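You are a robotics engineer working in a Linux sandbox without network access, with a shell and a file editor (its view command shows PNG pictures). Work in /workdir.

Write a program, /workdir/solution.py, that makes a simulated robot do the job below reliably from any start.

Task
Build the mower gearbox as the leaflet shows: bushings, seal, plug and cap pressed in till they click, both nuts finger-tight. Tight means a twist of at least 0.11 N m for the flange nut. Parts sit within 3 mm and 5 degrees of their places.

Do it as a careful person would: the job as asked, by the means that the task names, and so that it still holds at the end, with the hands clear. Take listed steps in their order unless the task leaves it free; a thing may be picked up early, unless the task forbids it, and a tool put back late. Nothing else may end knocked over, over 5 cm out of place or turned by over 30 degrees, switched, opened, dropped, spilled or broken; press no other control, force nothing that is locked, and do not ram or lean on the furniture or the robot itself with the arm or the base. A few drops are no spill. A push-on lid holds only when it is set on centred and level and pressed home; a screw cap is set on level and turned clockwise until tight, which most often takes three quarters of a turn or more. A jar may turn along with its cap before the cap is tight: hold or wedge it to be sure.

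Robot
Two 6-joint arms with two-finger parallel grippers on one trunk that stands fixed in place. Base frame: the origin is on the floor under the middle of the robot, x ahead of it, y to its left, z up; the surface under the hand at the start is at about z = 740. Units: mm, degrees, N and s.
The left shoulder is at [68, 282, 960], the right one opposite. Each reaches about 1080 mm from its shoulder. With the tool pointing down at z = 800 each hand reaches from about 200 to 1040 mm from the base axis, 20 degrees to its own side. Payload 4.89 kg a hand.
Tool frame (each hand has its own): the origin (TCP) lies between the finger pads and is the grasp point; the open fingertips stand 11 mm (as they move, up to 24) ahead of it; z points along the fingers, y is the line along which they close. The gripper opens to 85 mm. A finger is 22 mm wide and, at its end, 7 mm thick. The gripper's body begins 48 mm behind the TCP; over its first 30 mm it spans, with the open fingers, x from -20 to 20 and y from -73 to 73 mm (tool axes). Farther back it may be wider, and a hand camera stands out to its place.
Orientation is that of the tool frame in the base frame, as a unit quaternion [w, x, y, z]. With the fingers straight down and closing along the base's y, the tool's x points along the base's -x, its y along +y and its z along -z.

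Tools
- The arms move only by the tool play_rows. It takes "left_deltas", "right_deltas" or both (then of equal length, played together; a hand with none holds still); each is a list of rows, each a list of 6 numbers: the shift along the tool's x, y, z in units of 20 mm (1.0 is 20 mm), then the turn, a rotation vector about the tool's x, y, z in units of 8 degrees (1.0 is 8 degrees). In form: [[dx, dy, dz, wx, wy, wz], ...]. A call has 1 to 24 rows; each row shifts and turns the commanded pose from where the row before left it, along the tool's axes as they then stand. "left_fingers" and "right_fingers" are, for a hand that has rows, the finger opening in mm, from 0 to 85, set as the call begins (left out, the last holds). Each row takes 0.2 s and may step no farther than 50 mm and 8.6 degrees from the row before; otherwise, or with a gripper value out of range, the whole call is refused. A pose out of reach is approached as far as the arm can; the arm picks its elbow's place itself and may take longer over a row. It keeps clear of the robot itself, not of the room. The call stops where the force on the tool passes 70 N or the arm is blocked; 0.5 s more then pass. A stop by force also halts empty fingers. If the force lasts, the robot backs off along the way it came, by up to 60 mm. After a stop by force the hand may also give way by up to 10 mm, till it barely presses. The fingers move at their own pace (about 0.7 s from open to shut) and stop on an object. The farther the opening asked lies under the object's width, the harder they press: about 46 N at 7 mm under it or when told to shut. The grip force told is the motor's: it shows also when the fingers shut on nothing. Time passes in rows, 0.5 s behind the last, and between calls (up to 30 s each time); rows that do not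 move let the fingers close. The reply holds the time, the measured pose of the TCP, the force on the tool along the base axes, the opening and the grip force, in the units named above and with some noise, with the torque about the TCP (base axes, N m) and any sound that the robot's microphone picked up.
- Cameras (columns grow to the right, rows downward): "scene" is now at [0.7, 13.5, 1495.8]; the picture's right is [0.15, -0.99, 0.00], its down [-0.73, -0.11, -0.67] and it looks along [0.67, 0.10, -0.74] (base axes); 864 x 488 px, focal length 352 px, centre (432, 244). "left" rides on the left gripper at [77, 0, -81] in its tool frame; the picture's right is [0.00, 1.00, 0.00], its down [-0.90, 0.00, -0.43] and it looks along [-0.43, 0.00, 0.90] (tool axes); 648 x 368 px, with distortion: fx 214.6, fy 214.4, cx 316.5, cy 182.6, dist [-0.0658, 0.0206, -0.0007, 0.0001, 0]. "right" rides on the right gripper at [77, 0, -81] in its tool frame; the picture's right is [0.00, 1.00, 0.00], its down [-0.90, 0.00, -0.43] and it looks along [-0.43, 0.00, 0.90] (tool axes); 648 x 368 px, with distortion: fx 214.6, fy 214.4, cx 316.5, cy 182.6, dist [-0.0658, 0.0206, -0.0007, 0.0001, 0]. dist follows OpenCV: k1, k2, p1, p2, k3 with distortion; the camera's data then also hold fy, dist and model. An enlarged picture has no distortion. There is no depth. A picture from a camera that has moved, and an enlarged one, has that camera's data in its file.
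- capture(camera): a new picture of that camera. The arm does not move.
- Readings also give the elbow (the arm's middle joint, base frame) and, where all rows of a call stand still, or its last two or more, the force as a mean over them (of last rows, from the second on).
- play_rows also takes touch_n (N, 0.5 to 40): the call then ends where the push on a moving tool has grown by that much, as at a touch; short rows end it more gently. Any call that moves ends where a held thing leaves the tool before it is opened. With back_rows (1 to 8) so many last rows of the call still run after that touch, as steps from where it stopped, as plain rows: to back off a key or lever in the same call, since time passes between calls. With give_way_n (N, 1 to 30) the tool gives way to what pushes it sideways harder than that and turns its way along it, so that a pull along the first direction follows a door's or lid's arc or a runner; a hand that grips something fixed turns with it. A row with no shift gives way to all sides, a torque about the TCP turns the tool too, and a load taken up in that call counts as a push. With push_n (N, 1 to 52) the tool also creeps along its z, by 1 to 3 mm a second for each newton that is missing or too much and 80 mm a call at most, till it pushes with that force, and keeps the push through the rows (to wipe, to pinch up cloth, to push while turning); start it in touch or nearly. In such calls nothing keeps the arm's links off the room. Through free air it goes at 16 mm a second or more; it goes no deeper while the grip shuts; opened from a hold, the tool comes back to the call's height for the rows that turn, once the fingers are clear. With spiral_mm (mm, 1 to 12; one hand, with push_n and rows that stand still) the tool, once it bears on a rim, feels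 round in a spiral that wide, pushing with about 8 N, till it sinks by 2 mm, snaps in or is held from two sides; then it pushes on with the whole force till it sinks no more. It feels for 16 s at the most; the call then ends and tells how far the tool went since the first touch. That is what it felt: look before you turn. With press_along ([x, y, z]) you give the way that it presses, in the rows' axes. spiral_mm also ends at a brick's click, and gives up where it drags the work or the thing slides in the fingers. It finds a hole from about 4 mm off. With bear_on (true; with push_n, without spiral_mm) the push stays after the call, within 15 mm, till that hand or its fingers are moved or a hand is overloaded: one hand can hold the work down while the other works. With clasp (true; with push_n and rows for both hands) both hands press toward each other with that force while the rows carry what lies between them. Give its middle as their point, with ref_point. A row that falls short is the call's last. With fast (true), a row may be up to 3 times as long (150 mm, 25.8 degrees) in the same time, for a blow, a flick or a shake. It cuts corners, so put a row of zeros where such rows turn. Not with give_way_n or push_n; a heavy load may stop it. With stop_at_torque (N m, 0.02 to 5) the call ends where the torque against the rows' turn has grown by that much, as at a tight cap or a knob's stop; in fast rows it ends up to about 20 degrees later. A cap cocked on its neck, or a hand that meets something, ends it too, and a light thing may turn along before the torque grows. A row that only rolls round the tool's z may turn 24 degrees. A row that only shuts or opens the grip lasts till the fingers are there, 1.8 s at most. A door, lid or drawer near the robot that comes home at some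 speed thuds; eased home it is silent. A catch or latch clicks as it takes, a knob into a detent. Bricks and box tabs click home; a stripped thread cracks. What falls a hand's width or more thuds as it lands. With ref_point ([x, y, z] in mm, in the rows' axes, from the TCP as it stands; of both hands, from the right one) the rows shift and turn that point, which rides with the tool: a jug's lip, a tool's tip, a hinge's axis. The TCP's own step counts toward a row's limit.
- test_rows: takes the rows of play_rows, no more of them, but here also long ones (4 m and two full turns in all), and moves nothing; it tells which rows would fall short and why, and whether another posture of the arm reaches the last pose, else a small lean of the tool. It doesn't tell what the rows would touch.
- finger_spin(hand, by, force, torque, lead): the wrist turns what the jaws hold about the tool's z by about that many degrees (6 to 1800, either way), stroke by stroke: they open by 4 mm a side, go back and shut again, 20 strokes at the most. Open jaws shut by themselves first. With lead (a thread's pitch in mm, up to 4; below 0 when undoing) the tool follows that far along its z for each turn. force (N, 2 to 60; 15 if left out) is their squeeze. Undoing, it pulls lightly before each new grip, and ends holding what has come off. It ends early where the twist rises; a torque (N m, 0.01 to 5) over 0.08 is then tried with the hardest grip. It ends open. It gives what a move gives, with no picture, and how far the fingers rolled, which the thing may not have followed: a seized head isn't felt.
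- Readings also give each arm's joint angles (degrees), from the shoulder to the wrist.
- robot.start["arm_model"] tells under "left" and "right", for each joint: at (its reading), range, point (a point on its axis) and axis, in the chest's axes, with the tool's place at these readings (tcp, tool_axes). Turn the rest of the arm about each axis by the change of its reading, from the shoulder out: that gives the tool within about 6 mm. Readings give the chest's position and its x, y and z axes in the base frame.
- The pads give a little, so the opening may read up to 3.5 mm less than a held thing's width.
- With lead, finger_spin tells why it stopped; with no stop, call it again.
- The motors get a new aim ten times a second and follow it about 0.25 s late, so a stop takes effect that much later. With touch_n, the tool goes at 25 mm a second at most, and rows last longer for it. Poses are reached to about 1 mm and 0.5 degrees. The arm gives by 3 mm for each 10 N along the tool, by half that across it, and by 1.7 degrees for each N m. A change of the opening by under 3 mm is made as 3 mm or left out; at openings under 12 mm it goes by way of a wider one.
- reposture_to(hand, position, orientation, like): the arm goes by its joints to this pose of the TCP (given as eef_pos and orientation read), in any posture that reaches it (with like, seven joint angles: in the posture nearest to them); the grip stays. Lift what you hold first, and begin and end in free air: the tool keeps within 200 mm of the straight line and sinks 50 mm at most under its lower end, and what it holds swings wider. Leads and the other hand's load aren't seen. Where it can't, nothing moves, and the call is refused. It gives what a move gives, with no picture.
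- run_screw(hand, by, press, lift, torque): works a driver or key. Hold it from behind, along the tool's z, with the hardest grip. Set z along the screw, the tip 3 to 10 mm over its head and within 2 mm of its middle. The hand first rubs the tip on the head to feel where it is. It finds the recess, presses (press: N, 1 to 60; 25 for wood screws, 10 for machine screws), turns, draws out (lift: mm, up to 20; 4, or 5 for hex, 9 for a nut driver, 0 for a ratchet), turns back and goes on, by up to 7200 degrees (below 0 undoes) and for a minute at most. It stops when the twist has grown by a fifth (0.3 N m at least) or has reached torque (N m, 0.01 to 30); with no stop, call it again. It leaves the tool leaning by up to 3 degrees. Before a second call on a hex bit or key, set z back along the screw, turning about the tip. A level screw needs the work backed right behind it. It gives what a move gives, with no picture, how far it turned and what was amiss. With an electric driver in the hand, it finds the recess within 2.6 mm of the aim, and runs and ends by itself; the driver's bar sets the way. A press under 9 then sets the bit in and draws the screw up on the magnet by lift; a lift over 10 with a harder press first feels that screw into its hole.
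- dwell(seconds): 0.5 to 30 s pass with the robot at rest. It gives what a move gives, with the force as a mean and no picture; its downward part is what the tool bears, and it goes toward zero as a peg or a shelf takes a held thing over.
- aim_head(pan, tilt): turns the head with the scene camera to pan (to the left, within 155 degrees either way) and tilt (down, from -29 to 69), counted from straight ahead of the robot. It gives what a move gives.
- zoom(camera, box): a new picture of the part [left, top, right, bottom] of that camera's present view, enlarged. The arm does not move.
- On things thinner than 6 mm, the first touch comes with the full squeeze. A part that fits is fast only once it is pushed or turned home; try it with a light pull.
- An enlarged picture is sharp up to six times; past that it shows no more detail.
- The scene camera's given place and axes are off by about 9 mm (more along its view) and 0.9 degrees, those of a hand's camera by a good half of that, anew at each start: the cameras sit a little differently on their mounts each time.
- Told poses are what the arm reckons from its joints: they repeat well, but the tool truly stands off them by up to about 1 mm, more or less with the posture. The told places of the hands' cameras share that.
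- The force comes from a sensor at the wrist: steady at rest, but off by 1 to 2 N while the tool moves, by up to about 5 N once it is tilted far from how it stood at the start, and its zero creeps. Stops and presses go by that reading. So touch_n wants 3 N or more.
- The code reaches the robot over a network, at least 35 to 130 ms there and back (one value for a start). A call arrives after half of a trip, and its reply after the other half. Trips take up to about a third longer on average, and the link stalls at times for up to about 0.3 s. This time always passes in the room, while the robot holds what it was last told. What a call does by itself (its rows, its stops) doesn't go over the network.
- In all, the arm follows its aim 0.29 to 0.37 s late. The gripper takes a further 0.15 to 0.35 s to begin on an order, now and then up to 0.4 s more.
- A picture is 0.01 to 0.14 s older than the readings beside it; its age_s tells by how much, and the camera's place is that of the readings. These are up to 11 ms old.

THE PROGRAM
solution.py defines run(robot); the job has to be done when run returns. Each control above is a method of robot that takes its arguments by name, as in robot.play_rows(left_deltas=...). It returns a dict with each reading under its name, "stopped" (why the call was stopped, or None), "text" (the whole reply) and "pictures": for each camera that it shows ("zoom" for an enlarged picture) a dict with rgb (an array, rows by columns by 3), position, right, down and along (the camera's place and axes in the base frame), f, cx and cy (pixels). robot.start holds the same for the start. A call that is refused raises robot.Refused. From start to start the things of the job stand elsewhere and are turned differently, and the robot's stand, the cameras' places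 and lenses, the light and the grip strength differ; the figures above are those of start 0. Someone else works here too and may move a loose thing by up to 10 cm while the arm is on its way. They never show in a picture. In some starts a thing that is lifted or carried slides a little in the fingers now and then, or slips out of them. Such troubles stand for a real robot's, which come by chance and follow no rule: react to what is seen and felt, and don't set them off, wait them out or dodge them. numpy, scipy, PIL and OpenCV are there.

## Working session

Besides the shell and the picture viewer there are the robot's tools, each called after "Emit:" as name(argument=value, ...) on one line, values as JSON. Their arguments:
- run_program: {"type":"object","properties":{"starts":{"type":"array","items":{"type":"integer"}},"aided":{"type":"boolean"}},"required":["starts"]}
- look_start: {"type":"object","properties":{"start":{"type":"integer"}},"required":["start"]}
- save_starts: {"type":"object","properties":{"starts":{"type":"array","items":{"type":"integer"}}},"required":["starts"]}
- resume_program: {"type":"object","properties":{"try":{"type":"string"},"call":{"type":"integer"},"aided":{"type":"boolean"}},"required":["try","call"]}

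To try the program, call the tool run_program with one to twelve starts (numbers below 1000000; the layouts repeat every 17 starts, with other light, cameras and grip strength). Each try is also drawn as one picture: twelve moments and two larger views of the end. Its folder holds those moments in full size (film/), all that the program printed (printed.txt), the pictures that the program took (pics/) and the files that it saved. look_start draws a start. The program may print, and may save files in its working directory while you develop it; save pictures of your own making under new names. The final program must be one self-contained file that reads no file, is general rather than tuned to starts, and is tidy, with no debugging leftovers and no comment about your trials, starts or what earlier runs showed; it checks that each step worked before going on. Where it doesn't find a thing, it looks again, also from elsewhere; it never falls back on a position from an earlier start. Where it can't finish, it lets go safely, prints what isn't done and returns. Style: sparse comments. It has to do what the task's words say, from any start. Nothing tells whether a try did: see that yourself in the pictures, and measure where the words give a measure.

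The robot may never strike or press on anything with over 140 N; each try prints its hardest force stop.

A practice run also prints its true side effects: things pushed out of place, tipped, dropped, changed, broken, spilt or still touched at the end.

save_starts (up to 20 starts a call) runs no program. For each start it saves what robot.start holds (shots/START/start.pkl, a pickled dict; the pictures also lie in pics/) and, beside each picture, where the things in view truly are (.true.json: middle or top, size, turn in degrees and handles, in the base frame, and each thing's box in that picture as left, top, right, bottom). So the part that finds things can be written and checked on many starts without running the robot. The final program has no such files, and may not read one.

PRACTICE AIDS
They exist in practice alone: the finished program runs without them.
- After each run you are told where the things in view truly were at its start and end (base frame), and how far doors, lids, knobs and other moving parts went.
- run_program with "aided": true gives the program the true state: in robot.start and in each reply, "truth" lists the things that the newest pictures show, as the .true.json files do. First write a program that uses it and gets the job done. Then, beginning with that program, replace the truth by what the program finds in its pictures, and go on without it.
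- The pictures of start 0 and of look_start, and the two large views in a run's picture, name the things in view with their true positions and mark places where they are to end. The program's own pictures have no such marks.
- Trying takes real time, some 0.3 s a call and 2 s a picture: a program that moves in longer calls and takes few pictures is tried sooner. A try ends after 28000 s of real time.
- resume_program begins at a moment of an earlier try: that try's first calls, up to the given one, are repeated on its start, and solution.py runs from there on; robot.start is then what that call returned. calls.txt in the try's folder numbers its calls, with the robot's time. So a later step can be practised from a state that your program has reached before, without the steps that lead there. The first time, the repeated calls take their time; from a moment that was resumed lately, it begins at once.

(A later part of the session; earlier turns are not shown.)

Emit:
run_program(starts=[27,19,25,29,31,18,23,26])

```text
start 27: the program ran to its end; ended at 898 s after 438 calls; force stops 0; side effects: none; picture: runs/018_start27/film.png
truly, at the start (base frame, mm): gear case middle [914.0, 2.0, 775.0], turned -111.0 degrees; input shaft middle [1060.0, 240.0, 786.0], turned -44.0 degrees; idler shaft middle [925.0, 215.0, 773.0], turned -90.0 degrees; cluster gear middle [625.0, -152.0, 756.0], turned -123.0 degrees; output gear middle [749.0, 175.0, 784.0], turned -32.0 degrees; dowel pin middle [825.0, -58.0, 750.0], turned 78.0 degrees; dowel pin middle [659.0, 215.0, 750.0], turned -67.0 degrees; gear cover middle [619.0, -342.0, 762.0], turned 174.0 degrees; drive pulley middle [962.0, 374.0, 747.0], turned -163.0 degrees; bronze bushing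 middle [699.0, -50.0, 746.0], turned 139.0 degrees; bronze bushing middle [783.0, 93.0, 746.0], turned 3.0 degrees; bronze bushing middle [743.0, 326.0, 746.0], turned 144.0 degrees; flange nut middle [731.0, -196.0, 746.0], turned 81.0 degrees; flange nut middle [939.0, -148.0, 746.0], turned -36.0 degrees; oil seal middle [765.0, 11.0, 744.0], turned 110.0 degrees; vent plug middle [805.0, -307.0, 749.0], turned -53.0 degrees
truly, at the end (base frame, mm): gear case middle [643.0, 49.0, 775.0], turned -109.0 degrees; input shaft middle [658.0, 92.0, 789.0], turned 11.0 degrees; idler shaft middle [646.0, 56.0, 770.0], turned 160.0 degrees; cluster gear middle [646.0, 56.0, 772.0], turned -67.0 degrees; output gear middle [633.0, 19.0, 787.0], turned -128.0 degrees; dowel pin middle [642.0, 132.0, 764.0], turned 132.0 degrees; dowel pin middle [644.0, -34.0, 764.0], turned -176.0 degrees; gear cover middle [644.0, 49.0, 786.0], turned -109.0 degrees; drive pulley middle [962.0, 374.0, 747.0], turned -163.0 degrees; bronze bushing middle [658.0, 91.0, 750.0], turned -157.0 degrees; bronze bushing middle [645.0, 55.0, 750.0], turned -92.0 degrees; bronze bushing middle [633.0, 20.0, 750.0], turned 35.0 degrees; flange nut middle [695.0, 113.0, 803.0], turned 152.0 degrees; flange nut middle [591.0, -16.0, 804.0], turned -69.0 degrees; oil seal middle [765.0, 11.0, 744.0], turned 110.0 degrees; vent plug middle [805.0, -307.0, 749.0], turned -53.0 degrees
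Stopped 11 the flange nut was not found
troubles: ['a move ended early: stopped in row 4 (right hand): the held th', 'finger_spin was refused: the controller broke the call off; th', "a move ended early: ['right']", 'finger_spin was refused: the controller broke the call off; th', 'a move ended early: stopped in row 3 (right hand): the held th', 'the nut did not come tight', 'the flange nut is not where it was', 'the flange nut is not where it was', 'the flange nut was not found', 'the flange nut was not found']

start 19: the program ran to its end; ended at 803 s after 331 calls; force stops 2, the hardest at 73 N; side effects: none; picture: runs/018_start19/film.png
truly, at the start (base frame, mm): gear case middle [855.0, -20.0, 775.0], turned -97.0 degrees; input shaft middle [550.0, 166.0, 786.0], turned -18.0 degrees; idler shaft middle [875.0, 215.0, 773.0], turned -90.0 degrees; cluster gear middle [670.0, -135.0, 756.0], turned 32.0 degrees; output gear middle [680.0, 117.0, 784.0], turned 129.0 degrees; dowel pin middle [722.0, 213.0, 750.0], turned 7.0 degrees; dowel pin middle [773.0, 138.0, 750.0], turned -45.0 degrees; gear cover middle [823.0, -266.0, 762.0], turned 90.0 degrees; drive pulley middle [792.0, 363.0, 747.0], turned 113.0 degrees; bronze bushing middle [937.0, 218.0, 746.0], turned -78.0 degrees; bronze bushing middle [522.0, 54.0, 746.0], turned 39.0 degrees; bronze bushing middle [985.0, 271.0, 746.0], turned -138.0 degrees; flange nut middle [550.0, -288.0, 746.0], turned -126.0 degrees; flange nut middle [684.0, -274.0, 746.0], turned 21.0 degrees; oil seal middle [604.0, -209.0, 744.0], turned -17.0 degrees; vent plug middle [666.0, -1.0, 749.0], turned -105.0 degrees
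truly, at the end (base frame, mm): gear case middle [628.0, -55.0, 775.0], turned -17.0 degrees; input shaft middle [585.0, -42.0, 789.0], turned 24.0 degrees; idler shaft middle [621.0, -53.0, 770.0], turned -107.0 degrees; cluster gear middle [621.0, -53.0, 772.0], turned 158.0 degrees; output gear middle [658.0, -64.0, 787.0], turned 137.0 degrees; dowel pin middle [545.0, -59.0, 765.0], turned -5.0 degrees; dowel pin middle [711.0, -50.0, 764.0], turned -73.0 degrees; gear cover middle [628.0, -54.0, 786.0], turned -17.0 degrees; drive pulley middle [792.0, 363.0, 747.0], turned 113.0 degrees; bronze bushing middle [622.0, -53.0, 750.0], turned -94.0 degrees; bronze bushing middle [585.0, -42.0, 750.0], turned 53.0 degrees; bronze bushing middle [658.0, -64.0, 750.0], turned -111.0 degrees; flange nut middle [695.0, -104.0, 804.0], turned -162.0 degrees; flange nut middle [562.0, -6.0, 803.0], turned -178.0 degrees; oil seal middle [604.0, -209.0, 744.0], turned -17.0 degrees; vent plug middle [666.0, -1.0, 749.0], turned -105.0 degrees
Stopped 11 the cover is not where it was
troubles: ['a move ended early: stopped in row 10 (left hand): the held th', 'a move ended early: stopped in row 9 (right hand): the held th', 'finger_spin was refused: the controller broke the call off; th', "a move ended early: ['right']", 'the cover is not where it was', "a move ended early: ['right']", 'a move ended early: stopped in row 2 (right hand): the force o', "a move ended early: ['right']", "a move ended early: ['right']", 'a move ended early: stopped in row 2 (right hand): the force o']

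start 25: the program ran to its end; ended at 584 s after 465 calls; force stops 0; side effects: none; picture: runs/018_start25/film.png
truly, at the start (base frame, mm): gear case middle [865.0, 212.0, 775.0], turned -3.0 degrees; input shaft middle [990.0, 301.0, 786.0], turned 70.0 degrees; idler shaft middle [925.0, 365.0, 773.0], turned -90.0 degrees; cluster gear middle [784.0, 112.0, 756.0], turned -63.0 degrees; output gear middle [671.0, 326.0, 784.0], turned -137.0 degrees; dowel pin middle [828.0, 275.0, 750.0], turned -83.0 degrees; dowel pin middle [775.0, 341.0, 750.0], turned -102.0 degrees; gear cover middle [917.0, -4.0, 762.0], turned -96.0 degrees; drive pulley middle [758.0, 447.0, 747.0], turned -140.0 degrees; bronze bushing middle [807.0, 30.0, 746.0], turned -25.0 degrees; bronze bushing middle [586.0, 437.0, 746.0], turned -74.0 degrees; bronze bushing middle [993.0, 216.0, 746.0], turned 43.0 degrees; flange nut middle [662.0, 256.0, 746.0], turned -133.0 degrees; flange nut middle [674.0, -106.0, 746.0], turned 90.0 degrees; oil seal middle [628.0, 22.0, 744.0], turned 7.0 degrees; push cap middle [738.0, 317.0, 746.0], turned 21.0 degrees
truly, at the end (base frame, mm): gear case middle [655.0, 184.0, 775.0], turned -3.0 degrees; input shaft middle [610.0, 186.0, 789.0], turned 43.0 degrees; idler shaft middle [648.0, 184.0, 770.0], turned -93.0 degrees; cluster gear middle [648.0, 184.0, 772.0], turned -52.0 degrees; output gear middle [686.0, 182.0, 787.0], turned -147.0 degrees; dowel pin middle [734.0, 208.0, 764.0], turned -100.0 degrees; dowel pin middle [788.0, 329.0, 745.0], turned -132.0 degrees; gear cover middle [917.0, -4.0, 762.0], turned -96.0 degrees; drive pulley middle [758.0, 447.0, 747.0], turned -140.0 degrees; bronze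 bushing middle [610.0, 186.0, 750.0], turned -13.0 degrees; bronze bushing middle [648.0, 184.0, 750.0], turned -92.0 degrees; bronze bushing middle [686.0, 182.0, 750.0], turned 23.0 degrees; flange nut middle [662.0, 256.0, 746.0], turned -133.0 degrees; flange nut middle [674.0, -106.0, 746.0], turned 90.0 degrees; oil seal middle [628.0, 22.0, 744.0], turned 7.0 degrees; vent plug middle [857.0, 140.0, 749.0], turned -32.0 degrees
Stopped 8 the dowel pin was not found
troubles: ['a move ended early: stopped in row 5 (left hand): the held thi', 'the dowel pin is not where it was', 'the dowel pin was not found', 'the dowel pin was not found', 'the dowel pin was not found', 'the dowel pin was not found', 'the dowel pin was not found', 'the dowel pin was not found', 'the dowel pin was not found']

start 29: the program ran to its end; ended at 772 s after 330 calls; force stops 0; side effects: none; picture: runs/018_start29/film.png
truly, at the start (base frame, mm): gear case middle [694.0, 74.0, 775.0], turned 82.0 degrees; input shaft middle [683.0, 342.0, 786.0], turned -167.0 degrees; idler shaft middle [925.0, 265.0, 773.0], turned -90.0 degrees; cluster gear middle [820.0, 62.0, 756.0], turned 44.0 degrees; output gear middle [962.0, 114.0, 784.0], turned 130.0 degrees; dowel pin middle [713.0, 219.0, 750.0], turned -162.0 degrees; dowel pin middle [980.0, 393.0, 750.0], turned 166.0 degrees; gear cover middle [922.0, -216.0, 762.0], turned 134.0 degrees; drive pulley middle [830.0, 423.0, 747.0], turned -13.0 degrees; bronze bushing middle [998.0, 228.0, 746.0], turned 62.0 degrees; bronze bushing middle [602.0, 48.0, 746.0], turned -163.0 degrees; bronze bushing middle [912.0, 42.0, 746.0], turned 143.0 degrees; flange nut middle [759.0, -153.0, 746.0], turned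 38.0 degrees; flange nut middle [857.0, -14.0, 746.0], turned -97.0 degrees; oil seal middle [582.0, -225.0, 744.0], turned 46.0 degrees; vent plug middle [700.0, -371.0, 749.0], turned -48.0 degrees
truly, at the end (base frame, mm): gear case middle [691.0, 69.0, 775.0], turned 78.0 degrees; input shaft middle [682.0, 25.0, 789.0], turned 95.0 degrees; idler shaft middle [690.0, 63.0, 770.0], turned 168.0 degrees; cluster gear middle [690.0, 63.0, 772.0], turned -54.0 degrees; output gear middle [698.0, 100.0, 787.0], turned 43.0 degrees; dowel pin middle [680.0, 152.0, 764.0], turned 111.0 degrees; dowel pin middle [703.0, -13.0, 764.0], turned -132.0 degrees; gear cover middle [692.0, 69.0, 786.0], turned 78.0 degrees; drive pulley middle [830.0, 423.0, 747.0], turned -13.0 degrees; bronze bushing middle [698.0, 100.0, 750.0], turned 151.0 degrees; bronze bushing middle [682.0, 25.0, 750.0], turned 125.0 degrees; bronze bushing middle [690.0, 63.0, 750.0], turned 61.0 degrees; flange nut middle [641.0, -69.0, 746.0], turned 108.0 degrees; flange nut middle [647.0, -1.0, 803.0], turned -93.0 degrees; oil seal middle [582.0, -225.0, 744.0], turned 46.0 degrees; vent plug middle [700.0, -371.0, 749.0], turned -48.0 degrees
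Stopped 10 the flange nut did not go in
troubles: ['the nut did not come tight', 'the nut did not come tight', 'the nut did not come tight', 'the nut did not come tight', 'the nut did not come tight', 'the nut did not come tight', 'the nut did not come tight', 'the flange nut is not where it was', 'the flange nut did not go in']

start 31: the program ran to its end; ended at 906 s after 389 calls; force stops 0; side effects: none; picture: runs/018_start31/film.png
truly, at the start (base frame, mm): gear case middle [825.0, 48.0, 775.0], turned -107.0 degrees; input shaft middle [644.0, 161.0, 786.0], turned -38.0 degrees; idler shaft middle [875.0, 265.0, 773.0], turned -90.0 degrees; cluster gear middle [755.0, -346.0, 756.0], turned 8.0 degrees; output gear middle [595.0, 85.0, 784.0], turned -79.0 degrees; dowel pin middle [749.0, 237.0, 750.0], turned 146.0 degrees; dowel pin middle [715.0, 268.0, 750.0], turned -56.0 degrees; gear cover middle [825.0, -202.0, 762.0], turned -69.0 degrees; drive pulley middle [771.0, 314.0, 747.0], turned 105.0 degrees; bronze bushing middle [555.0, 240.0, 746.0], turned -82.0 degrees; bronze bushing middle [639.0, 217.0, 746.0], turned 89.0 degrees; bronze bushing middle [652.0, 275.0, 746.0], turned 99.0 degrees; flange nut middle [675.0, -212.0, 746.0], turned 113.0 degrees; flange nut middle [631.0, -32.0, 746.0], turned -79.0 degrees; oil seal middle [937.0, -230.0, 744.0], turned 149.0 degrees; vent plug middle [937.0, -114.0, 749.0], turned -120.0 degrees
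truly, at the end (base frame, mm): gear case middle [740.0, -2.0, 775.0], turned -106.0 degrees; input shaft middle [753.0, 42.0, 789.0], turned -141.0 degrees; idler shaft middle [742.0, 5.0, 770.0], turned 173.0 degrees; cluster gear middle [743.0, 6.0, 772.0], turned 90.0 degrees; output gear middle [732.0, -32.0, 787.0], turned -168.0 degrees; dowel pin middle [746.0, -84.0, 764.0], turned 41.0 degrees; dowel pin middle [735.0, 81.0, 764.0], turned -162.0 degrees; gear cover middle [741.0, -2.0, 787.0], turned -106.0 degrees; drive pulley middle [771.0, 314.0, 747.0], turned 105.0 degrees; bronze bushing middle [732.0, -31.0, 750.0], turned 172.0 degrees; bronze bushing middle [753.0, 42.0, 750.0], turned 29.0 degrees; bronze bushing middle [742.0, 5.0, 750.0], turned -6.0 degrees; flange nut middle [655.0, 123.0, 746.0], turned -136.0 degrees; flange nut middle [789.0, 66.0, 804.0], turned 168.0 degrees; oil seal middle [937.0, -230.0, 744.0], turned 149.0 degrees; vent plug middle [937.0, -114.0, 749.0], turned -120.0 degrees
Stopped 10 the flange nut did not go in
troubles: ['finger_spin was refused: the controller broke the call off; th', 'a move ended early: stopped in row 5 (right hand): the held th', 'the flange nut is not where it was', 'the flange nut did not go in', 'the flange nut did not go in', 'the flange nut is not where it was', 'the flange nut is not where it was', 'the flange nut did not go in', 'the flange nut did not go in']

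start 18: the program ran to its end; ended at 530 s after 379 calls; force stops 0; side effects: none; picture: runs/018_start18/film.png
truly, at the start (base frame, mm): gear case middle [770.0, 197.0, 775.0], turned -8.0 degrees; input shaft middle [940.0, 239.0, 786.0], turned 115.0 degrees; idler shaft middle [875.0, 365.0, 773.0], turned -90.0 degrees; cluster gear middle [612.0, -50.0, 756.0], turned 87.0 degrees; output gear middle [918.0, 146.0, 784.0], turned 172.0 degrees; dowel pin middle [676.0, 434.0, 750.0], turned -66.0 degrees; dowel pin middle [873.0, 521.0, 750.0], turned 109.0 degrees; gear cover middle [831.0, -147.0, 762.0], turned -128.0 degrees; drive pulley middle [707.0, 342.0, 747.0], turned -56.0 degrees; bronze bushing middle [796.0, 508.0, 746.0], turned -159.0 degrees; bronze bushing middle [731.0, 74.0, 746.0], turned -107.0 degrees; bronze bushing middle [826.0, 116.0, 746.0], turned 75.0 degrees; flange nut middle [686.0, -255.0, 746.0], turned -176.0 degrees; flange nut middle [779.0, 28.0, 746.0], turned -4.0 degrees; oil seal middle [937.0, 66.0, 744.0], turned 156.0 degrees; vent plug middle [721.0, 116.0, 749.0], turned 81.0 degrees
truly, at the end (base frame, mm): gear case middle [761.0, 202.0, 775.0], turned -11.0 degrees; input shaft middle [742.0, 196.0, 763.0], turned 48.0 degrees; idler shaft middle [875.0, 365.0, 773.0], turned -90.0 degrees; cluster gear middle [612.0, -50.0, 756.0], turned 87.0 degrees; output gear middle [918.0, 146.0, 784.0], turned 172.0 degrees; dowel pin middle [676.0, 434.0, 750.0], turned -66.0 degrees; dowel pin middle [873.0, 521.0, 750.0], turned 109.0 degrees; gear cover middle [831.0, -147.0, 762.0], turned -128.0 degrees; drive pulley middle [707.0, 342.0, 747.0], turned -56.0 degrees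; bronze bushing middle [792.0, 196.0, 750.0], turned 179.0 degrees; bronze bushing middle [754.0, 204.0, 750.0], turned -73.0 degrees; bronze bushing middle [717.0, 211.0, 750.0], turned 154.0 degrees; flange nut middle [686.0, -255.0, 746.0], turned -176.0 degrees; flange nut middle [779.0, 28.0, 746.0], turned -4.0 degrees; oil seal middle [937.0, 66.0, 744.0], turned 156.0 degrees; vent plug middle [721.0, 116.0, 749.0], turned 81.0 degrees
Stopped 3 the input shaft was not found
troubles: ['the input shaft is not where it was', 'the input shaft is not where it was', 'the input shaft was not found', 'the input shaft was not found', 'the input shaft was not found', 'the input shaft was not found', 'the input shaft was not found', 'the input shaft was not found', 'the input shaft was not found']

start 23: the program ran to its end; ended at 761 s after 305 calls; force stops 2, the hardest at 76 N; side effects: none; picture: runs/018_start23/film.png
truly, at the start (base frame, mm): gear case middle [425.0, 143.0, 775.0], turned 116.0 degrees; input shaft middle [787.0, 340.0, 786.0], turned -35.0 degrees; idler shaft middle [725.0, 315.0, 773.0], turned -90.0 degrees; cluster gear middle [761.0, -154.0, 756.0], turned 12.0 degrees; output gear middle [595.0, 113.0, 784.0], turned -121.0 degrees; dowel pin middle [591.0, 485.0, 750.0], turned 9.0 degrees; dowel pin middle [582.0, 250.0, 750.0], turned -167.0 degrees; gear cover middle [479.0, -206.0, 762.0], turned 54.0 degrees; drive pulley middle [467.0, 341.0, 747.0], turned -43.0 degrees; bronze bushing middle [552.0, 484.0, 746.0], turned -125.0 degrees; bronze bushing middle [638.0, -35.0, 746.0], turned 142.0 degrees; bronze bushing middle [682.0, 121.0, 746.0], turned -14.0 degrees; flange nut middle [626.0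, 19.0, 746.0], turned -15.0 degrees; flange nut middle [567.0, -1.0, 746.0], turned -144.0 degrees; oil seal middle [637.0, 137.0, 744.0], turned 88.0 degrees; vent plug middle [685.0, 162.0, 749.0], turned -4.0 degrees
truly, at the end (base frame, mm): gear case middle [438.0, 212.0, 775.0], turned -162.0 degrees; input shaft middle [481.0, 226.0, 789.0], turned -28.0 degrees; idler shaft middle [445.0, 214.0, 770.0], turned -80.0 degrees; cluster gear middle [445.0, 214.0, 772.0], turned -180.0 degrees; output gear middle [409.0, 203.0, 787.0], turned -87.0 degrees; dowel pin middle [504.0, 263.0, 764.0], turned 7.0 degrees; dowel pin middle [373.0, 162.0, 764.0], turned -150.0 degrees; gear cover middle [439.0, 212.0, 786.0], turned -162.0 degrees; drive pulley middle [467.0, 341.0, 747.0], turned -43.0 degrees; bronze bushing middle [409.0, 203.0, 750.0], turned -121.0 degrees; bronze bushing middle [445.0, 214.0, 750.0], turned -171.0 degrees; bronze bushing middle [481.0, 226.0, 750.0], turned 64.0 degrees; flange nut middle [355.0, 215.0, 804.0], turned 29.0 degrees; flange nut middle [521.0, 210.0, 803.0], turned -85.0 degrees; oil seal middle [637.0, 137.0, 744.0], turned 88.0 degrees; vent plug middle [685.0, 162.0, 749.0], turned -4.0 degrees
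Stopped 11 the cover is not where it was
troubles: ['a move ended early: stopped in row 9 (right hand): the held th', 'finger_spin was refused: the controller broke the call off; th', "a move ended early: ['left']", 'the cover is not where it was', 'a move ended early: stopped in row 3 (left hand): the force on', 'a move ended early: stopped in row 2 (left hand): the force on', "a move ended early: ['left']", "a move ended early: ['left']", 'a move ended early: stopped in row 2 (left hand): the held thi', 'the cover is not where it was']

start 26: the program ran to its end; ended at 886 s after 327 calls; force stops 0; side effects: none; picture: runs/018_start26/film.png
truly, at the start (base frame, mm): gear case middle [700.0, -37.0, 775.0], turned 116.0 degrees; input shaft middle [733.0, 362.0, 786.0], turned 27.0 degrees; idler shaft middle [725.0, 215.0, 773.0], turned -90.0 degrees; cluster gear middle [492.0, -186.0, 756.0], turned -159.0 degrees; output gear middle [429.0, 90.0, 784.0], turned 149.0 degrees; dowel pin middle [790.0, 284.0, 750.0], turned -52.0 degrees; dowel pin middle [520.0, 155.0, 750.0], turned 166.0 degrees; gear cover middle [693.0, -240.0, 762.0], turned 30.0 degrees; drive pulley middle [589.0, 124.0, 747.0], turned 17.0 degrees; bronze bushing middle [533.0, -12.0, 746.0], turned -156.0 degrees; bronze bushing middle [444.0, -48.0, 746.0], turned 89.0 degrees; bronze bushing middle [436.0, 359.0, 746.0], turned 152.0 degrees; flange nut middle [551.0, 61.0, 746.0], turned 50.0 degrees; flange nut middle [579.0, 21.0, 746.0], turned -32.0 degrees; oil seal middle [458.0, -276.0, 744.0], turned 148.0 degrees; vent plug middle [733.0, -377.0, 749.0], turned 169.0 degrees
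truly, at the end (base frame, mm): gear case middle [673.0, -35.0, 775.0], turned 91.0 degrees; input shaft middle [674.0, -80.0, 789.0], turned -60.0 degrees; idler shaft middle [673.0, -41.0, 770.0], turned -178.0 degrees; cluster gear middle [673.0, -41.0, 772.0], turned 108.0 degrees; output gear middle [673.0, -3.0, 787.0], turned 96.0 degrees; dowel pin middle [703.0, -112.0, 764.0], turned -145.0 degrees; dowel pin middle [644.0, 43.0, 764.0], turned 89.0 degrees; gear cover middle [674.0, -35.0, 786.0], turned 91.0 degrees; drive pulley middle [589.0, 124.0, 747.0], turned 17.0 degrees; bronze bushing middle [674.0, -80.0, 750.0], turned 145.0 degrees; bronze bushing middle [673.0, -42.0, 750.0], turned 46.0 degrees; bronze bushing middle [673.0, -4.0, 750.0], turned 48.0 degrees; flange nut middle [700.0, 44.0, 803.0], turned 92.0 degrees; flange nut middle [647.0, -113.0, 803.0], turned -132.0 degrees; oil seal middle [458.0, -276.0, 744.0], turned 148.0 degrees; vent plug middle [733.0, -377.0, 749.0], turned 169.0 degrees
Stopped 11 the nut did not come tight
troubles: ['finger_spin was refused: the controller broke the call off; th', "a move ended early: ['right']", 'the nut did not come tight', 'the nut did not come tight', 'the nut did not come tight', 'the nut did not come tight', 'the nut did not come tight', 'the nut did not come tight', 'the nut did not come tight']
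```

```bash
cd /workdir; cat > dev/lg.sh <<'E'
#!/bin/bash
# lg.sh run_dir from_state to_state [width]
awk -v a="=== state $2 " -v b="=== state $3 " 'index($0,a){p=1} index($0,b){p=0} p' $1/log.txt | grep -v " view " | sed -e 's/the held thing/HELD/' | cut -c1-${4:-330}
E
chmod +x dev/lg.sh; dev/lg.sh runs/018_start26 10 99 600 | head -90
```

```text
=== state 10 at call 245
      mem 292 cpu 37.79
      plan flange nut right 11.68 0.00 0 31.80 [580.    21.2  739.62]
#246 t=397.2 r=1630  right=17 right_fingers=31.8 [660.4, 21.4, 895.1] F[-0.5, -0.9, -0.1] w31.8 
      inspect flange nut 0.93 [-1.    0.21  0.91] 0.00
#248 t=400.0 r=1639  right=9 [578.9, 21.9, 784.8] F[0.9, -0.6, -0.9] w31.8 
      second 0.90 [0.28 0.01 0.01]
#250 t=401.9 r=1646  touch_n=10 right=6 [578.8, 22.0, 768.5] F[-0.3, 0.4, -0.8] w31.8 
      lower 0.47 [ 0.22  0.59 -0.47 -0.23  0.    0.06]
#251 t=403.6 r=1653  right=2 right_fingers=3.8 [578.8, 22.0, 768.5] F[-0.5, 0.3, -0.9] w14.0 
      gripped 14.00 41.80 [-0.5, 0.3, -0.9] [ 0.22  0.59 -0.47 -0.23  0.    0.06]
#252 t=407.7 r=1674  right=16 [718.4, -67.2, 886.3] F[-0.5, 0.2, -0.1] w14.0 
      load flange nut 0.80 [-2.41  0.12  3.52 -0.01 -0.    0.17] -0.01 [-2.8   0.12  4.04 -0.01 -0.28  0.16]
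      case 0.85 [ 0.05 -0.1  -0.37  0.    0.   -0.03] [704.32 -35.95 764.13]
#255 t=410.1 r=1688  right=6 [710.3, -117.7, 859.4] F[-0.3, 0.3, 0.1] w14.0 
      load flange nut 0.81 [-1.41 -0.02  1.99 -0.   -0.    0.06] -0.02 [-1.53 -0.03  2.15 -0.01 -0.69  0.16]
#257 t=411.8 r=1697  right=4 [710.0, -116.7, 845.3] F[-0.1, 0.8, -0.8] w14.0 
#258 t=413.3 r=1711  touch_n=6 right=10 [709.7, -116.9, 839.6] F[-0.9, -0.5, 0.9] w14.0 stopped in row 5 (right hand): TOUCH
      lower 12.00 [  0.45  -0.35 -12.     0.06  -0.04   0.18]
#259 t=418.0 r=1773  push_n=12 spiral_mm=3 right=12 [710.1, -118.9, 833.0] F[0.0, 0.1, 0.1] w14.0 the right tool went since the first touch: [0.7, -2.0, -6.6] | stopped in row 12 (right hand): it sank and bears again, or is held from two sides; the commanded pose is now the measured one
      spiral 5.40 [-1.54 -0.85 -5.4   0.06 -0.04 -0.23]
#260 t=419.2 r=1781  right=2 right_fingers=23.0 [710.1, -119.0, 833.0] F[0.0, 0.3, -0.9] w23.1 
#261 t=420.3 r=1784  right=2 right_fingers=22.8 [711.7, -118.7, 830.8] F[-0.8, 0.3, -0.7] w23.1 
#262 t=482.9 r=2253 finger_spin hand=right by=1800 force=20 torque=0.2 lead=1.2 [709.3, -118.4, 828.5] F[-0.4, 0.3, 0.0] w22.0 fingers rolled: 970.0 | strokes: 6
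      spin 3.00 [-0.05, -0.04, -0.02]
#263 t=545.1 r=2761 finger_spin hand=right by=1800 force=20 torque=0.2 lead=1.2 [709.5, -118.3, 825.7] F[-0.5, 0.4, -0.8] w22.0 fingers rolled: 900.0 | strokes: 6
      spin 0.20 [-0.08, -0.03, -0.01]
#264 t=580.6 r=3086 finger_spin hand=right by=1800 force=20 torque=0.2 lead=1.2 [709.2, -118.1, 825.2] F[-0.5, -0.6, -1.5] w22.0 fingers rolled: 279.0 | strokes: 4 | stopped: the twist at the wrist rose to the torque asked for
      spin -0.30 [0.07, -0.05, -0.02]
#265 t=581.7 r=3090  right=2 right_fingers=22.8 [709.2, -118.1, 825.2] F[-0.7, -0.5, -1.5] w22.0 
=== state 11 at call 265
      mem 292 cpu 39.90
      plan flange nut right 13.46 15.00 0 31.80 [552.    61.72 740.15]
#266 t=584.2 r=3098  right=8 right_fingers=31.8 [628.8, 82.4, 895.2] F[-1.4, 0.2, -0.9] w31.8 
      inspect flange nut 0.94 [-0.91 -0.34  0.34] 0.00
#268 t=587.0 r=3107  right=9 [550.7, 61.5, 784.6] F[-0.1, -0.3, -0.3] w31.8 
      second 0.91 [-0.17  0.23  0.  ]
#270 t=589.0 r=3113  touch_n=10 right=6 [550.7, 61.5, 768.2] F[-0.9, -0.3, -1.0] w31.8 
      lower 0.20 [ 0.32  0.25 -0.2  -0.02  0.11 -0.18]
#271 t=590.6 r=3120  right=2 right_fingers=3.8 [550.7, 61.5, 768.3] F[-0.7, -0.7, -0.5] w14.0 
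      gripped 14.00 40.20 [-0.7, -0.7, -0.5] [ 0.32  0.25 -0.3  -0.02  0.11 -0.18]
#272 t=595.2 r=3143  right=18 [689.5, -4.9, 886.9] F[0.2, -0.2, -1.4] w14.0 
      load flange nut 0.76 [-0.78 -0.01  0.94 -0.   -0.    0.48] 0.02 [-0.16  0.12 -0.21  0.   -2.11 -0.01]
      case 0.83 [ 0.99  0.93 -0.3   0.    0.   -0.46] [703.06 -35.43 764.2 ]
#275 t=597.5 r=3157  right=6 [697.2, 46.6, 856.9] F[-0.8, 0.4, 0.2] w14.0 
      load flange nut 0.79 [-0.55  0.01  0.76 -0.    0.    0.65] 0.02 [-0.65  0.04  0.92 -0.   -0.31  1.1 ]
#277 t=599.2 r=3166  right=4 [696.7, 46.3, 843.5] F[-0.7, 0.1, -1.0] w14.0 
#278 t=600.8 r=3179  touch_n=6 right=11 [697.3, 47.0, 836.3] F[-0.9, 0.6, -0.8] w14.0 stopped in row 5 (right hand): TOUCH
      lower 11.15 [  0.06  -0.24 -11.15   0.04   0.14   0.22]
#279 t=618.2 r=3441  push_n=12 spiral_mm=3 right=12 [695.9, 44.7, 832.5] F[3.5, 1.5, 8.8] w14.0 the right tool went since the first touch: [-1.3, -2.0, 0.0]
      spiral 7.35 [ 1.54  2.01 -7.35  0.24  0.02  0.63]
#280 t=620.1 r=3457  right=2 right_fingers=23.0 [695.9, 44.7, 832.5] F[-0.1, 0.7, -0.3] w23.1 
#281 t=621.2 r=3460  right=2 right_fingers=22.8 [694.8, 46.7, 828.7] F[-0.5, -0.2, -0.5] w23.1 
      TROUBLE finger_spin was refused: the controller broke the call off; the robot may have moved
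#283 t=687.5 r=4033  right=4 [679.9, 27.8, 895.4] F[0.0, -0.1, -1.3] w22.0 
      TROUBLE a move ended early: ['right']
#284 t=688.6 r=4036  right=2 [682.0, 27.6, 896.3] F[0.2, 0.0, -0.6] w22.0 
      case 0.76 [-0.85  1.86  0.01 -0.   -0.   -0.15] [701.7  -36.96 764.51]
      verify flange nut 0.91 [ 0.16 -0.12 -1.03  0.01  0.02  1.62]
#287 t=690.9 r=4046  right=6 right_fingers=22.8 [695.5, 45.3, 833.0] F[0.6, 0.0, -1.0] w22.0 
#288 t=752.5 r=4592 finger_spin hand=right by=1800 force=20 torque=0.2 lead=1.2 [695.2, 45.7, 829.7] F[-0.2, 0.2, -0.3] w22.0 fingers rolled: 900.0 | strokes: 6
      spin 4.20 [-0.04, 0.0, -0.01]
#289 t=777.4 r=4802 finger_spin hand=right by=1800 force=20 torque=0.2 lead=1.2 [695.6, 45.1, 829.1] F[0.3, 0.6, -1.1] w22.0 fingers rolled: 128.0 | strokes: 3 | stopped: the twist at the wrist rose to the torque asked for
      spin 3.60 [-0.09, 0.07, -0.01]
#290 t=778.5 r=4805  right=2 right_fingers=22.8 [695.6, 45.0, 829.1] F[0.1, 1.0, -1.3] w22.0 
      TROUBLE the nut did not come tight
#291 t=780.0 r=4808  right=4 [717.6, 35.1, 892.6] F[-0.2, 0.5, -0.7] w22.0 
      case 0.77 [ 0.73  1.48 -0.04 -0.    0.   -1.41] [700.05 -36.9  764.46]
      verify flange nut 0.83 [ -0.01   0.37  -2.02  -0.01   0.01 -22.79]
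#294 t=782.3 r=4815  right=6 right_fingers=22.8 [695.9, 46.0, 828.8] F[0.0, -0.2, -0.2] w22.0 
#295 t=794.8 r=4924 finger_spin hand=right by=1800 force=20 torque=0.2 lead=1.2 [696.0, 45.5, 828.7] F[-1.0, 0.1, -1.7] w22.0 fingers rolled: 1.0 | strokes: 2 | stopped: the twist at the wrist rose to the torque asked for
      spin 3.20 [-0.04, -0.12, -0.01]
#296 t=795.8 r=4927  right=2 right_fingers=22.8 [696.0, 45.5, 828.7] F[-0.8, 0.0, -1.4] w22.0 
      TROUBLE the nut did not come tight
#297 t=797.3 r=4930  right=4 [716.2, 33.1, 892.3] F[-1.1, 0.0, -1.0] w22.0 
      case 0.81 [ 0.04 -0.12  0.   -0.   -0.    0.01] [700.15 -36.81 764.5 ]
      verify flange nut 0.87 [-0.26  0.01 -2.51 -0.01 -0.   -5.24]
#300 t=799.6 r=4936  right=6 right_fingers=22.8 [696.4, 45.9, 828.9] F[-0.9, 0.6, -1.5] w22.0 
#301 t=811.9 r=5031 finger_spin hand=right by=1800 force=20 torque=0.2 lead=1.2 [696.3, 45.7, 829.0] F[-0.7, -0.7, -0.9] w22.0 fingers rolled: 0.0 | strokes: 2 | stopped: the twist at the wrist rose to the torque asked for
      spin 3.50 [0.07, -0.08, -0.01]
#302 t=812.9 r=5034  right=2 right_fingers=22.8 [696.3, 45.7, 829.0] F[-1.1, -0.9, -0.8] w22.0 
      TROUBLE the nut did not come tight
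#303 t=814.4 r=5037  right=4 [715.5, 31.2, 892.6] F[-0.5, -0.4, -0.9] w22.0 
      case 0.80 [ 0.69  3.23  0.06 -0.   -0.   -2.84] [696.91 -37.42 764.56]
      verify flange nut 0.86 [-0.23  0.01 -2.65 -0.   -0.   -1.02]
#306 t=816.7 r=5045  right=6 right_fingers=22.8 [696.9, 45.6, 829.1] F[0.4, -0.1, -0.5] w22.0 
#307 t=829.3 r=5157 finger_spin hand=right by=1800 force=20 torque=0.2 lead=1.2 [696.9, 45.4, 829.2] F[-0.7, -0.5, -0.3] w22.0 fingers rolled: 0.0 | strokes: 2 | stopped: the twist at the wrist rose to the torque asked for
      spin 3.70 [0.05, -0.07, -0.01]
#308 t=830.4 r=5159  right=2 right_fingers=22.8 [697.0, 45.4, 829.2] F[-1.0, -0.2, -0.2] w22.0 
      TROUBLE the nut did not come tight
```

```bash
cd /workdir; for s in 19 23; do echo "--- $s"; dev/lg.sh runs/018_start$s 10 99 260 | grep -v -E "^#[0-9]+ t=[0-9.]+ r=[0-9]+  (left|right)=[0-9]+ (left_fingers=[0-9.]+ |right_fingers=[0-9.]+ )?\[.*w[0-9.]+ $" | head -56; done
```

```text
--- 19
=== state 10 at call 279
      mem 288 cpu 40.51
      plan flange nut right 14.02 345.00 0 31.80 [ 684.36 -273.71  740.4 ]
      inspect flange nut 0.93 [ 0.05 -0.31  0.04] 0.00
      second 0.88 [0.19 0.51 0.02]
#284 t=470.5 r=1873  touch_n=10 right=6 [684.5, -273.8, 768.4] F[0.5, -0.1, 0.3] w32.4 
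      lower 0.46 [-0.06  0.23 -0.46  0.34 -0.03 -0.16]
      gripped 14.00 36.40 [0.5, -0.3, 0.3] [-0.06  0.23 -0.56  0.34 -0.03 -0.16]
      load flange nut 0.82 [-0.36  0.17  0.34 -0.    0.   -0.29] 0.04 [-0.23  0.2   0.2  -0.    0.42 -0.65]
      case 0.79 [ 0.72  0.1  -0.39 -0.    0.   -0.03] [594.82  -7.04 764.01]
      load flange nut 0.79 [-0.31  0.01  0.42 -0.   -0.   -0.34] 0.03 [-1.99  0.13  2.28  0.01 -5.69 -0.14]
#292 t=482.8 r=1945  touch_n=6 right=11 [631.7, 69.1, 838.8] F[0.2, 1.0, 0.9] w14.0 stopped in row 5 (right hand): TOUCH
      lower 12.88 [  0.65   0.47 -12.88  -0.15   0.02   0.12]
#293 t=485.2 r=1976  push_n=12 spiral_mm=3 press_along=[-0.09860321012153588, 0.00596829282872864, 0.9951089319438534] right=12 [631.7, 69.1, 832.6] F[0.1, 0.4, 2.4] w14.0 the right tool went since the first touch: [-0.2, -0.2, -5.7] | stopped in row 10 (right
      spiral 6.68 [ 0.04  0.5  -6.71 -0.22  0.26  0.12]
#296 t=552.7 r=2495 finger_spin hand=right by=1800 force=20 torque=0.2 lead=1.2 [628.6, 68.1, 829.3] F[0.3, -0.3, 0.1] w22.0 fingers rolled: 1100.0 | strokes: 7
      spin 3.90 [0.04, 0.06, 0.03]
#297 t=613.5 r=3011 finger_spin hand=right by=1800 force=20 torque=0.2 lead=1.2 [628.6, 68.7, 826.8] F[0.5, -0.2, -0.1] w22.0 fingers rolled: 900.0 | strokes: 6
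      spin 1.40 [0.0, 0.09, 0.01]
#298 t=637.8 r=3248 finger_spin hand=right by=1800 force=20 torque=0.2 lead=1.2 [628.7, 68.8, 825.8] F[0.1, 0.2, 0.0] w22.0 fingers rolled: 131.0 | strokes: 3 | stopped: the twist at the wrist rose to the torque asked for
      spin 0.40 [-0.05, 0.01, 0.02]
=== state 11 at call 299
      mem 288 cpu 42.44
      plan flange nut right 15.48 15.00 0 31.80 [ 550.   -287.93  739.28]
      inspect flange nut 0.94 [-0.   -0.54  1.15] 0.00
      second 0.86 [-0.11  0.1   0.04]
#304 t=646.8 r=3278  touch_n=10 right=6 [550.4, -288.5, 767.9] F[0.4, 0.0, 0.2] w32.0 
      lower -0.03 [-0.35 -0.19  0.03 -0.07  0.34  0.1 ]
      gripped 14.00 38.10 [0.2, 0.3, 0.0] [ 0.21  0.5  -0.07 -0.02  0.11  0.1 ]
      load flange nut 0.76 [-0.18 -0.11  0.07 -0.01  0.    1.01] 0.02 [-0.19 -0.12  0.09 -0.02  0.23  1.32]
      case 0.80 [-0.48 -1.37 -0.44 -0.    0.    1.06] [593.52  -6.41 763.96]
      load flange nut 0.76 [-0.02 -0.04 -0.15 -0.01 -0.   -0.37] 0.02 [ 0.24 -0.05 -0.5  -0.01 -1.23  0.33]
#312 t=658.0 r=3346  touch_n=6 right=11 [557.1, -81.3, 832.3] F[0.1, -0.7, 0.7] w14.0 stopped in row 6 (right hand): TOUCH
      lower 7.68 [-0.04  0.58 -7.68  0.1   0.13  0.15]
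#315 t=724.3 r=3915 finger_spin hand=right by=1800 force=20 torque=0.2 lead=1.2 [557.1, -80.6, 830.7] F[0.4, -0.4, 0.0] w22.0 fingers rolled: 1110.0 | strokes: 7
      spin 5.30 [0.03, 0.06, 0.02]
      TROUBLE finger_spin was refused: the controller broke the call off; the robot may have moved
      TROUBLE a move ended early: ['right']
      case 0.22 [26.02 -9.16  0.08 -0.   -0.    6.42] [581.78 -31.37 764.48]
      TROUBLE the cover is not where it was
      gone cover [593.52  -6.41 764.4 ]
      large 0.20 [ 586.91 -155.67  764.4 ] -71.51
      gone vent plug [666.     0.07 739.28]
      stock [] of 1
      TROUBLE a move ended early: ['right']
#325 t=794.9 r=4734  right=2 [578.8, -79.2, 917.1] F[0.9, -0.5, -7.0] w13.7 stops so far: 1, the hardest at 73 N | stopped in row 2 (right hand): the force on the tool passed its limit at 73 N (the readings are from after the stop); the commanded pose is now t
      TROUBLE a move ended early: stopped in row 2 (right hand): the force on the tool passed its limit at 73 N (the readings are from after the stop); the commanded pose is now the measured one
#326 t=796.0 r=4754  right=2 [579.0, -79.6, 918.3] F[-0.2, -5.9, 16.4] w13.7 stops so far: 1, the hardest at 73 N
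      TROUBLE a move ended early: ['right']
#327 t=797.1 r=4773  right=2 [578.9, -80.8, 917.2] F[-1.2, -14.5, 43.9] w13.7 stops so far: 1, the hardest at 73 N
      TROUBLE a move ended early: ['right']
#328 t=798.1 r=4794  right=2 [575.9, -78.3, 899.6] F[-0.2, 0.2, 0.0] w0.0 heard: thud | stops so far: 2, the hardest at 73 N | stopped in row 2 (right hand): the force on the tool passed its limit at 70 N (the readings are from after the stop); the commanded p
      TROUBLE a move ended early: stopped in row 2 (right hand): the force on the tool passed its limit at 70 N (the readings are from after the stop); the commanded pose is now the measured one
#329 t=799.2 r=4797  right=2 [576.9, -80.0, 902.8] F[0.4, 0.1, 0.1] w0.0 stops so far: 2, the hardest at 73 N
      case 0.12 [ 11.14 -31.24   0.12   0.    -0.     8.47] [561.32 -14.34 764.52]
      TROUBLE the cover is not where it was
--- 23
=== state 10 at call 242
      mem 292 cpu 36.09
      plan flange nut right 13.38 0.00 0 31.80 [566.     0.13 739.98]
      inspect flange nut 0.93 [ 1.96 -1.42  0.45] 0.00
      second 0.90 [ 0.18 -0.26 -0.02]
#247 t=395.5 r=1519  touch_n=10 right=6 [567.6, -0.9, 767.7] F[-0.5, 1.2, -0.5] w32.0 
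      lower -0.23 [ 0.31  0.43  0.23 -0.11 -0.12  0.02]
      gripped 13.90 40.40 [-0.5, 1.1, -0.5] [ 0.31  0.43  0.23 -0.11 -0.12  0.02]
#249 t=399.8 r=1537  right=22 [526.1, 45.3, 886.3] F[0.2, 0.7, -0.8] w4.1 heard: thud | stopped in row 9 (right hand): HELD left the tool; the commanded pose is now the measured one
      TROUBLE a move ended early: stopped in row 9 (right hand): HELD left the tool; the commanded pose is now the measured one
      dropped flange nut [526.36  45.46 859.03]
      gone pulley [466.   341.13 739.98]
      gone flange nut [626.    18.2  739.49]
      stock [('flange nut', [545.0, 20.0, 740.0]), ('flange nut', [625.0, 18.0, 740.0])] of 3
      plan flange nut left 14.13 315.00 0 31.80 [545.36  20.46 740.1 ]
      inspect flange nut 0.93 [1.11 0.47 0.03] 0.00
      second 0.88 [ 0.32 -0.06  0.02]
#259 t=416.5 r=1589  touch_n=10 left=6 [547.0, 21.3, 767.4] F[0.3, -0.3, 0.7] w31.6 
      lower -0.23 [-0.17  0.63  0.23  0.07 -0.15  0.03]
      gripped 13.90 42.30 [0.4, -0.1, 0.8] [-0.17  0.63  0.13  0.07 -0.15  0.03]
      load flange nut 0.78 [-0.18  0.08  0.83 -0.   -0.   -0.09] 0.00 [-0.24  0.07  0.89 -0.01 -0.26 -0.17]
      case 0.76 [ 0.86  0.57 -0.34  0.    0.    0.26] [424.27 143.02 763.76]
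      load flange nut 0.74 [-0.06  0.05  0.14 -0.   -0.    0.57] 0.02 [-0.22 -0.01  0.33  0.01 -0.43  0.35]
#267 t=427.0 r=1652  touch_n=6 left=11 [433.0, 59.9, 832.1] F[0.3, -0.5, 1.1] w13.9 stopped in row 6 (left hand): TOUCH
      lower 6.96 [-0.44 -0.33 -6.96 -0.21  0.36  0.11]
#270 t=494.8 r=2149 finger_spin hand=left by=1800 force=20 torque=0.2 lead=1.2 [432.8, 60.9, 829.6] F[0.3, -0.5, 0.5] w22.1 fingers rolled: 1020.0 | strokes: 7
      spin 4.50 [0.06, 0.05, -0.01]
#271 t=557.7 r=2652 finger_spin hand=left by=1800 force=20 torque=0.2 lead=1.2 [432.3, 60.8, 827.7] F[0.5, 0.1, 0.6] w22.1 fingers rolled: 900.0 | strokes: 6
      spin 2.60 [-0.03, 0.08, -0.01]
#272 t=593.4 r=2973 finger_spin hand=left by=1800 force=20 torque=0.2 lead=1.2 [432.4, 61.1, 826.9] F[0.1, -0.1, 0.4] w22.1 fingers rolled: 225.0 | strokes: 4 | stopped: the twist at the wrist rose to the torque asked for
      spin 1.80 [-0.01, 0.01, 0.0]
=== state 11 at call 273
      mem 292 cpu 39.14
      plan flange nut left 13.36 315.00 0 31.80 [625.36  18.46 740.1 ]
      inspect flange nut 0.91 [0.93 0.4  0.04] 0.00
      second 0.87 [ 0.42 -0.04 -0.01]
#278 t=602.1 r=3002  touch_n=10 left=6 [626.9, 18.7, 768.3] F[0.2, 0.0, 1.2] w32.0 
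      lower 0.66 [-0.55  0.3  -0.66  0.21 -0.09 -0.  ]
      gripped 13.90 38.10 [0.1, 0.0, 1.0] [-0.62  0.23 -0.76 -0.13  0.3  -0.  ]
      load flange nut 0.79 [-2.61 -0.    3.33 -0.   -0.   -0.14] 0.02 [-0.09  0.04  0.75 -0.    3.5   0.02]
      case 0.77 [ 0.54  0.67 -0.23  0.    0.   -0.35] [423.43 143.21 763.87]
      load flange nut 0.79 [ 1.18  0.04 -0.87 -0.    0.   -0.29] 0.04 [ 0.99 -0.   -0.64 -0.01  3.94  0.08]
#286 t=613.0 r=3064  touch_n=6 left=10 [415.1, 227.4, 835.8] F[-0.2, 0.3, 0.5] w13.9 stopped in row 5 (left hand): TOUCH
      lower 8.10 [-1.32  0.82 -8.04 -0.05 -0.05  0.04]
#289 t=681.2 r=3626 finger_spin hand=left by=1800 force=20 torque=0.2 lead=1.2 [414.7, 226.2, 830.5] F[0.5, 0.0, 0.9] w22.1 fingers rolled: 1000.0 | strokes: 7
      spin 5.40 [-0.03, 0.09, -0.01]
      TROUBLE finger_spin was refused: the controller broke the call off; the robot may have moved
      TROUBLE a move ended early: ['left']
      case 0.19 [12.84  9.93 -0.16  0.   -0.   -6.46] [408.94 150.55 763.94]
      TROUBLE the cover is not where it was
      gone cover [423.43 143.21 764.1 ]
      large 0.22 [455.18 236.27 764.1 ] -93.42
      stock [('pulley', [466.0, 341.0, 740.0])] of 1
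#298 t=752.5 r=4412  left=3 [447.6, 219.2, 952.8] F[-0.3, -0.1, -11.2] w13.9 stops so far: 1, the hardest at 70 N | stopped in row 3 (left hand): the force on the tool passed its limit at 70 N (the readings are from after the stop); the commanded pose is now t
      TROUBLE a move ended early: stopped in row 3 (left hand): the force on the tool passed its limit at 70 N (the readings are from after the stop); the commanded pose is now the measured one
#299 t=753.6 r=4432  left=2 [435.4, 224.2, 933.5] F[-5.7, 1.0, 19.8] w13.6 stops so far: 2, the hardest at 76 N | stopped in row 2 (left hand): the force on the tool passed its limit at 76 N (the readings are from after the stop); the commanded pose is now the
```

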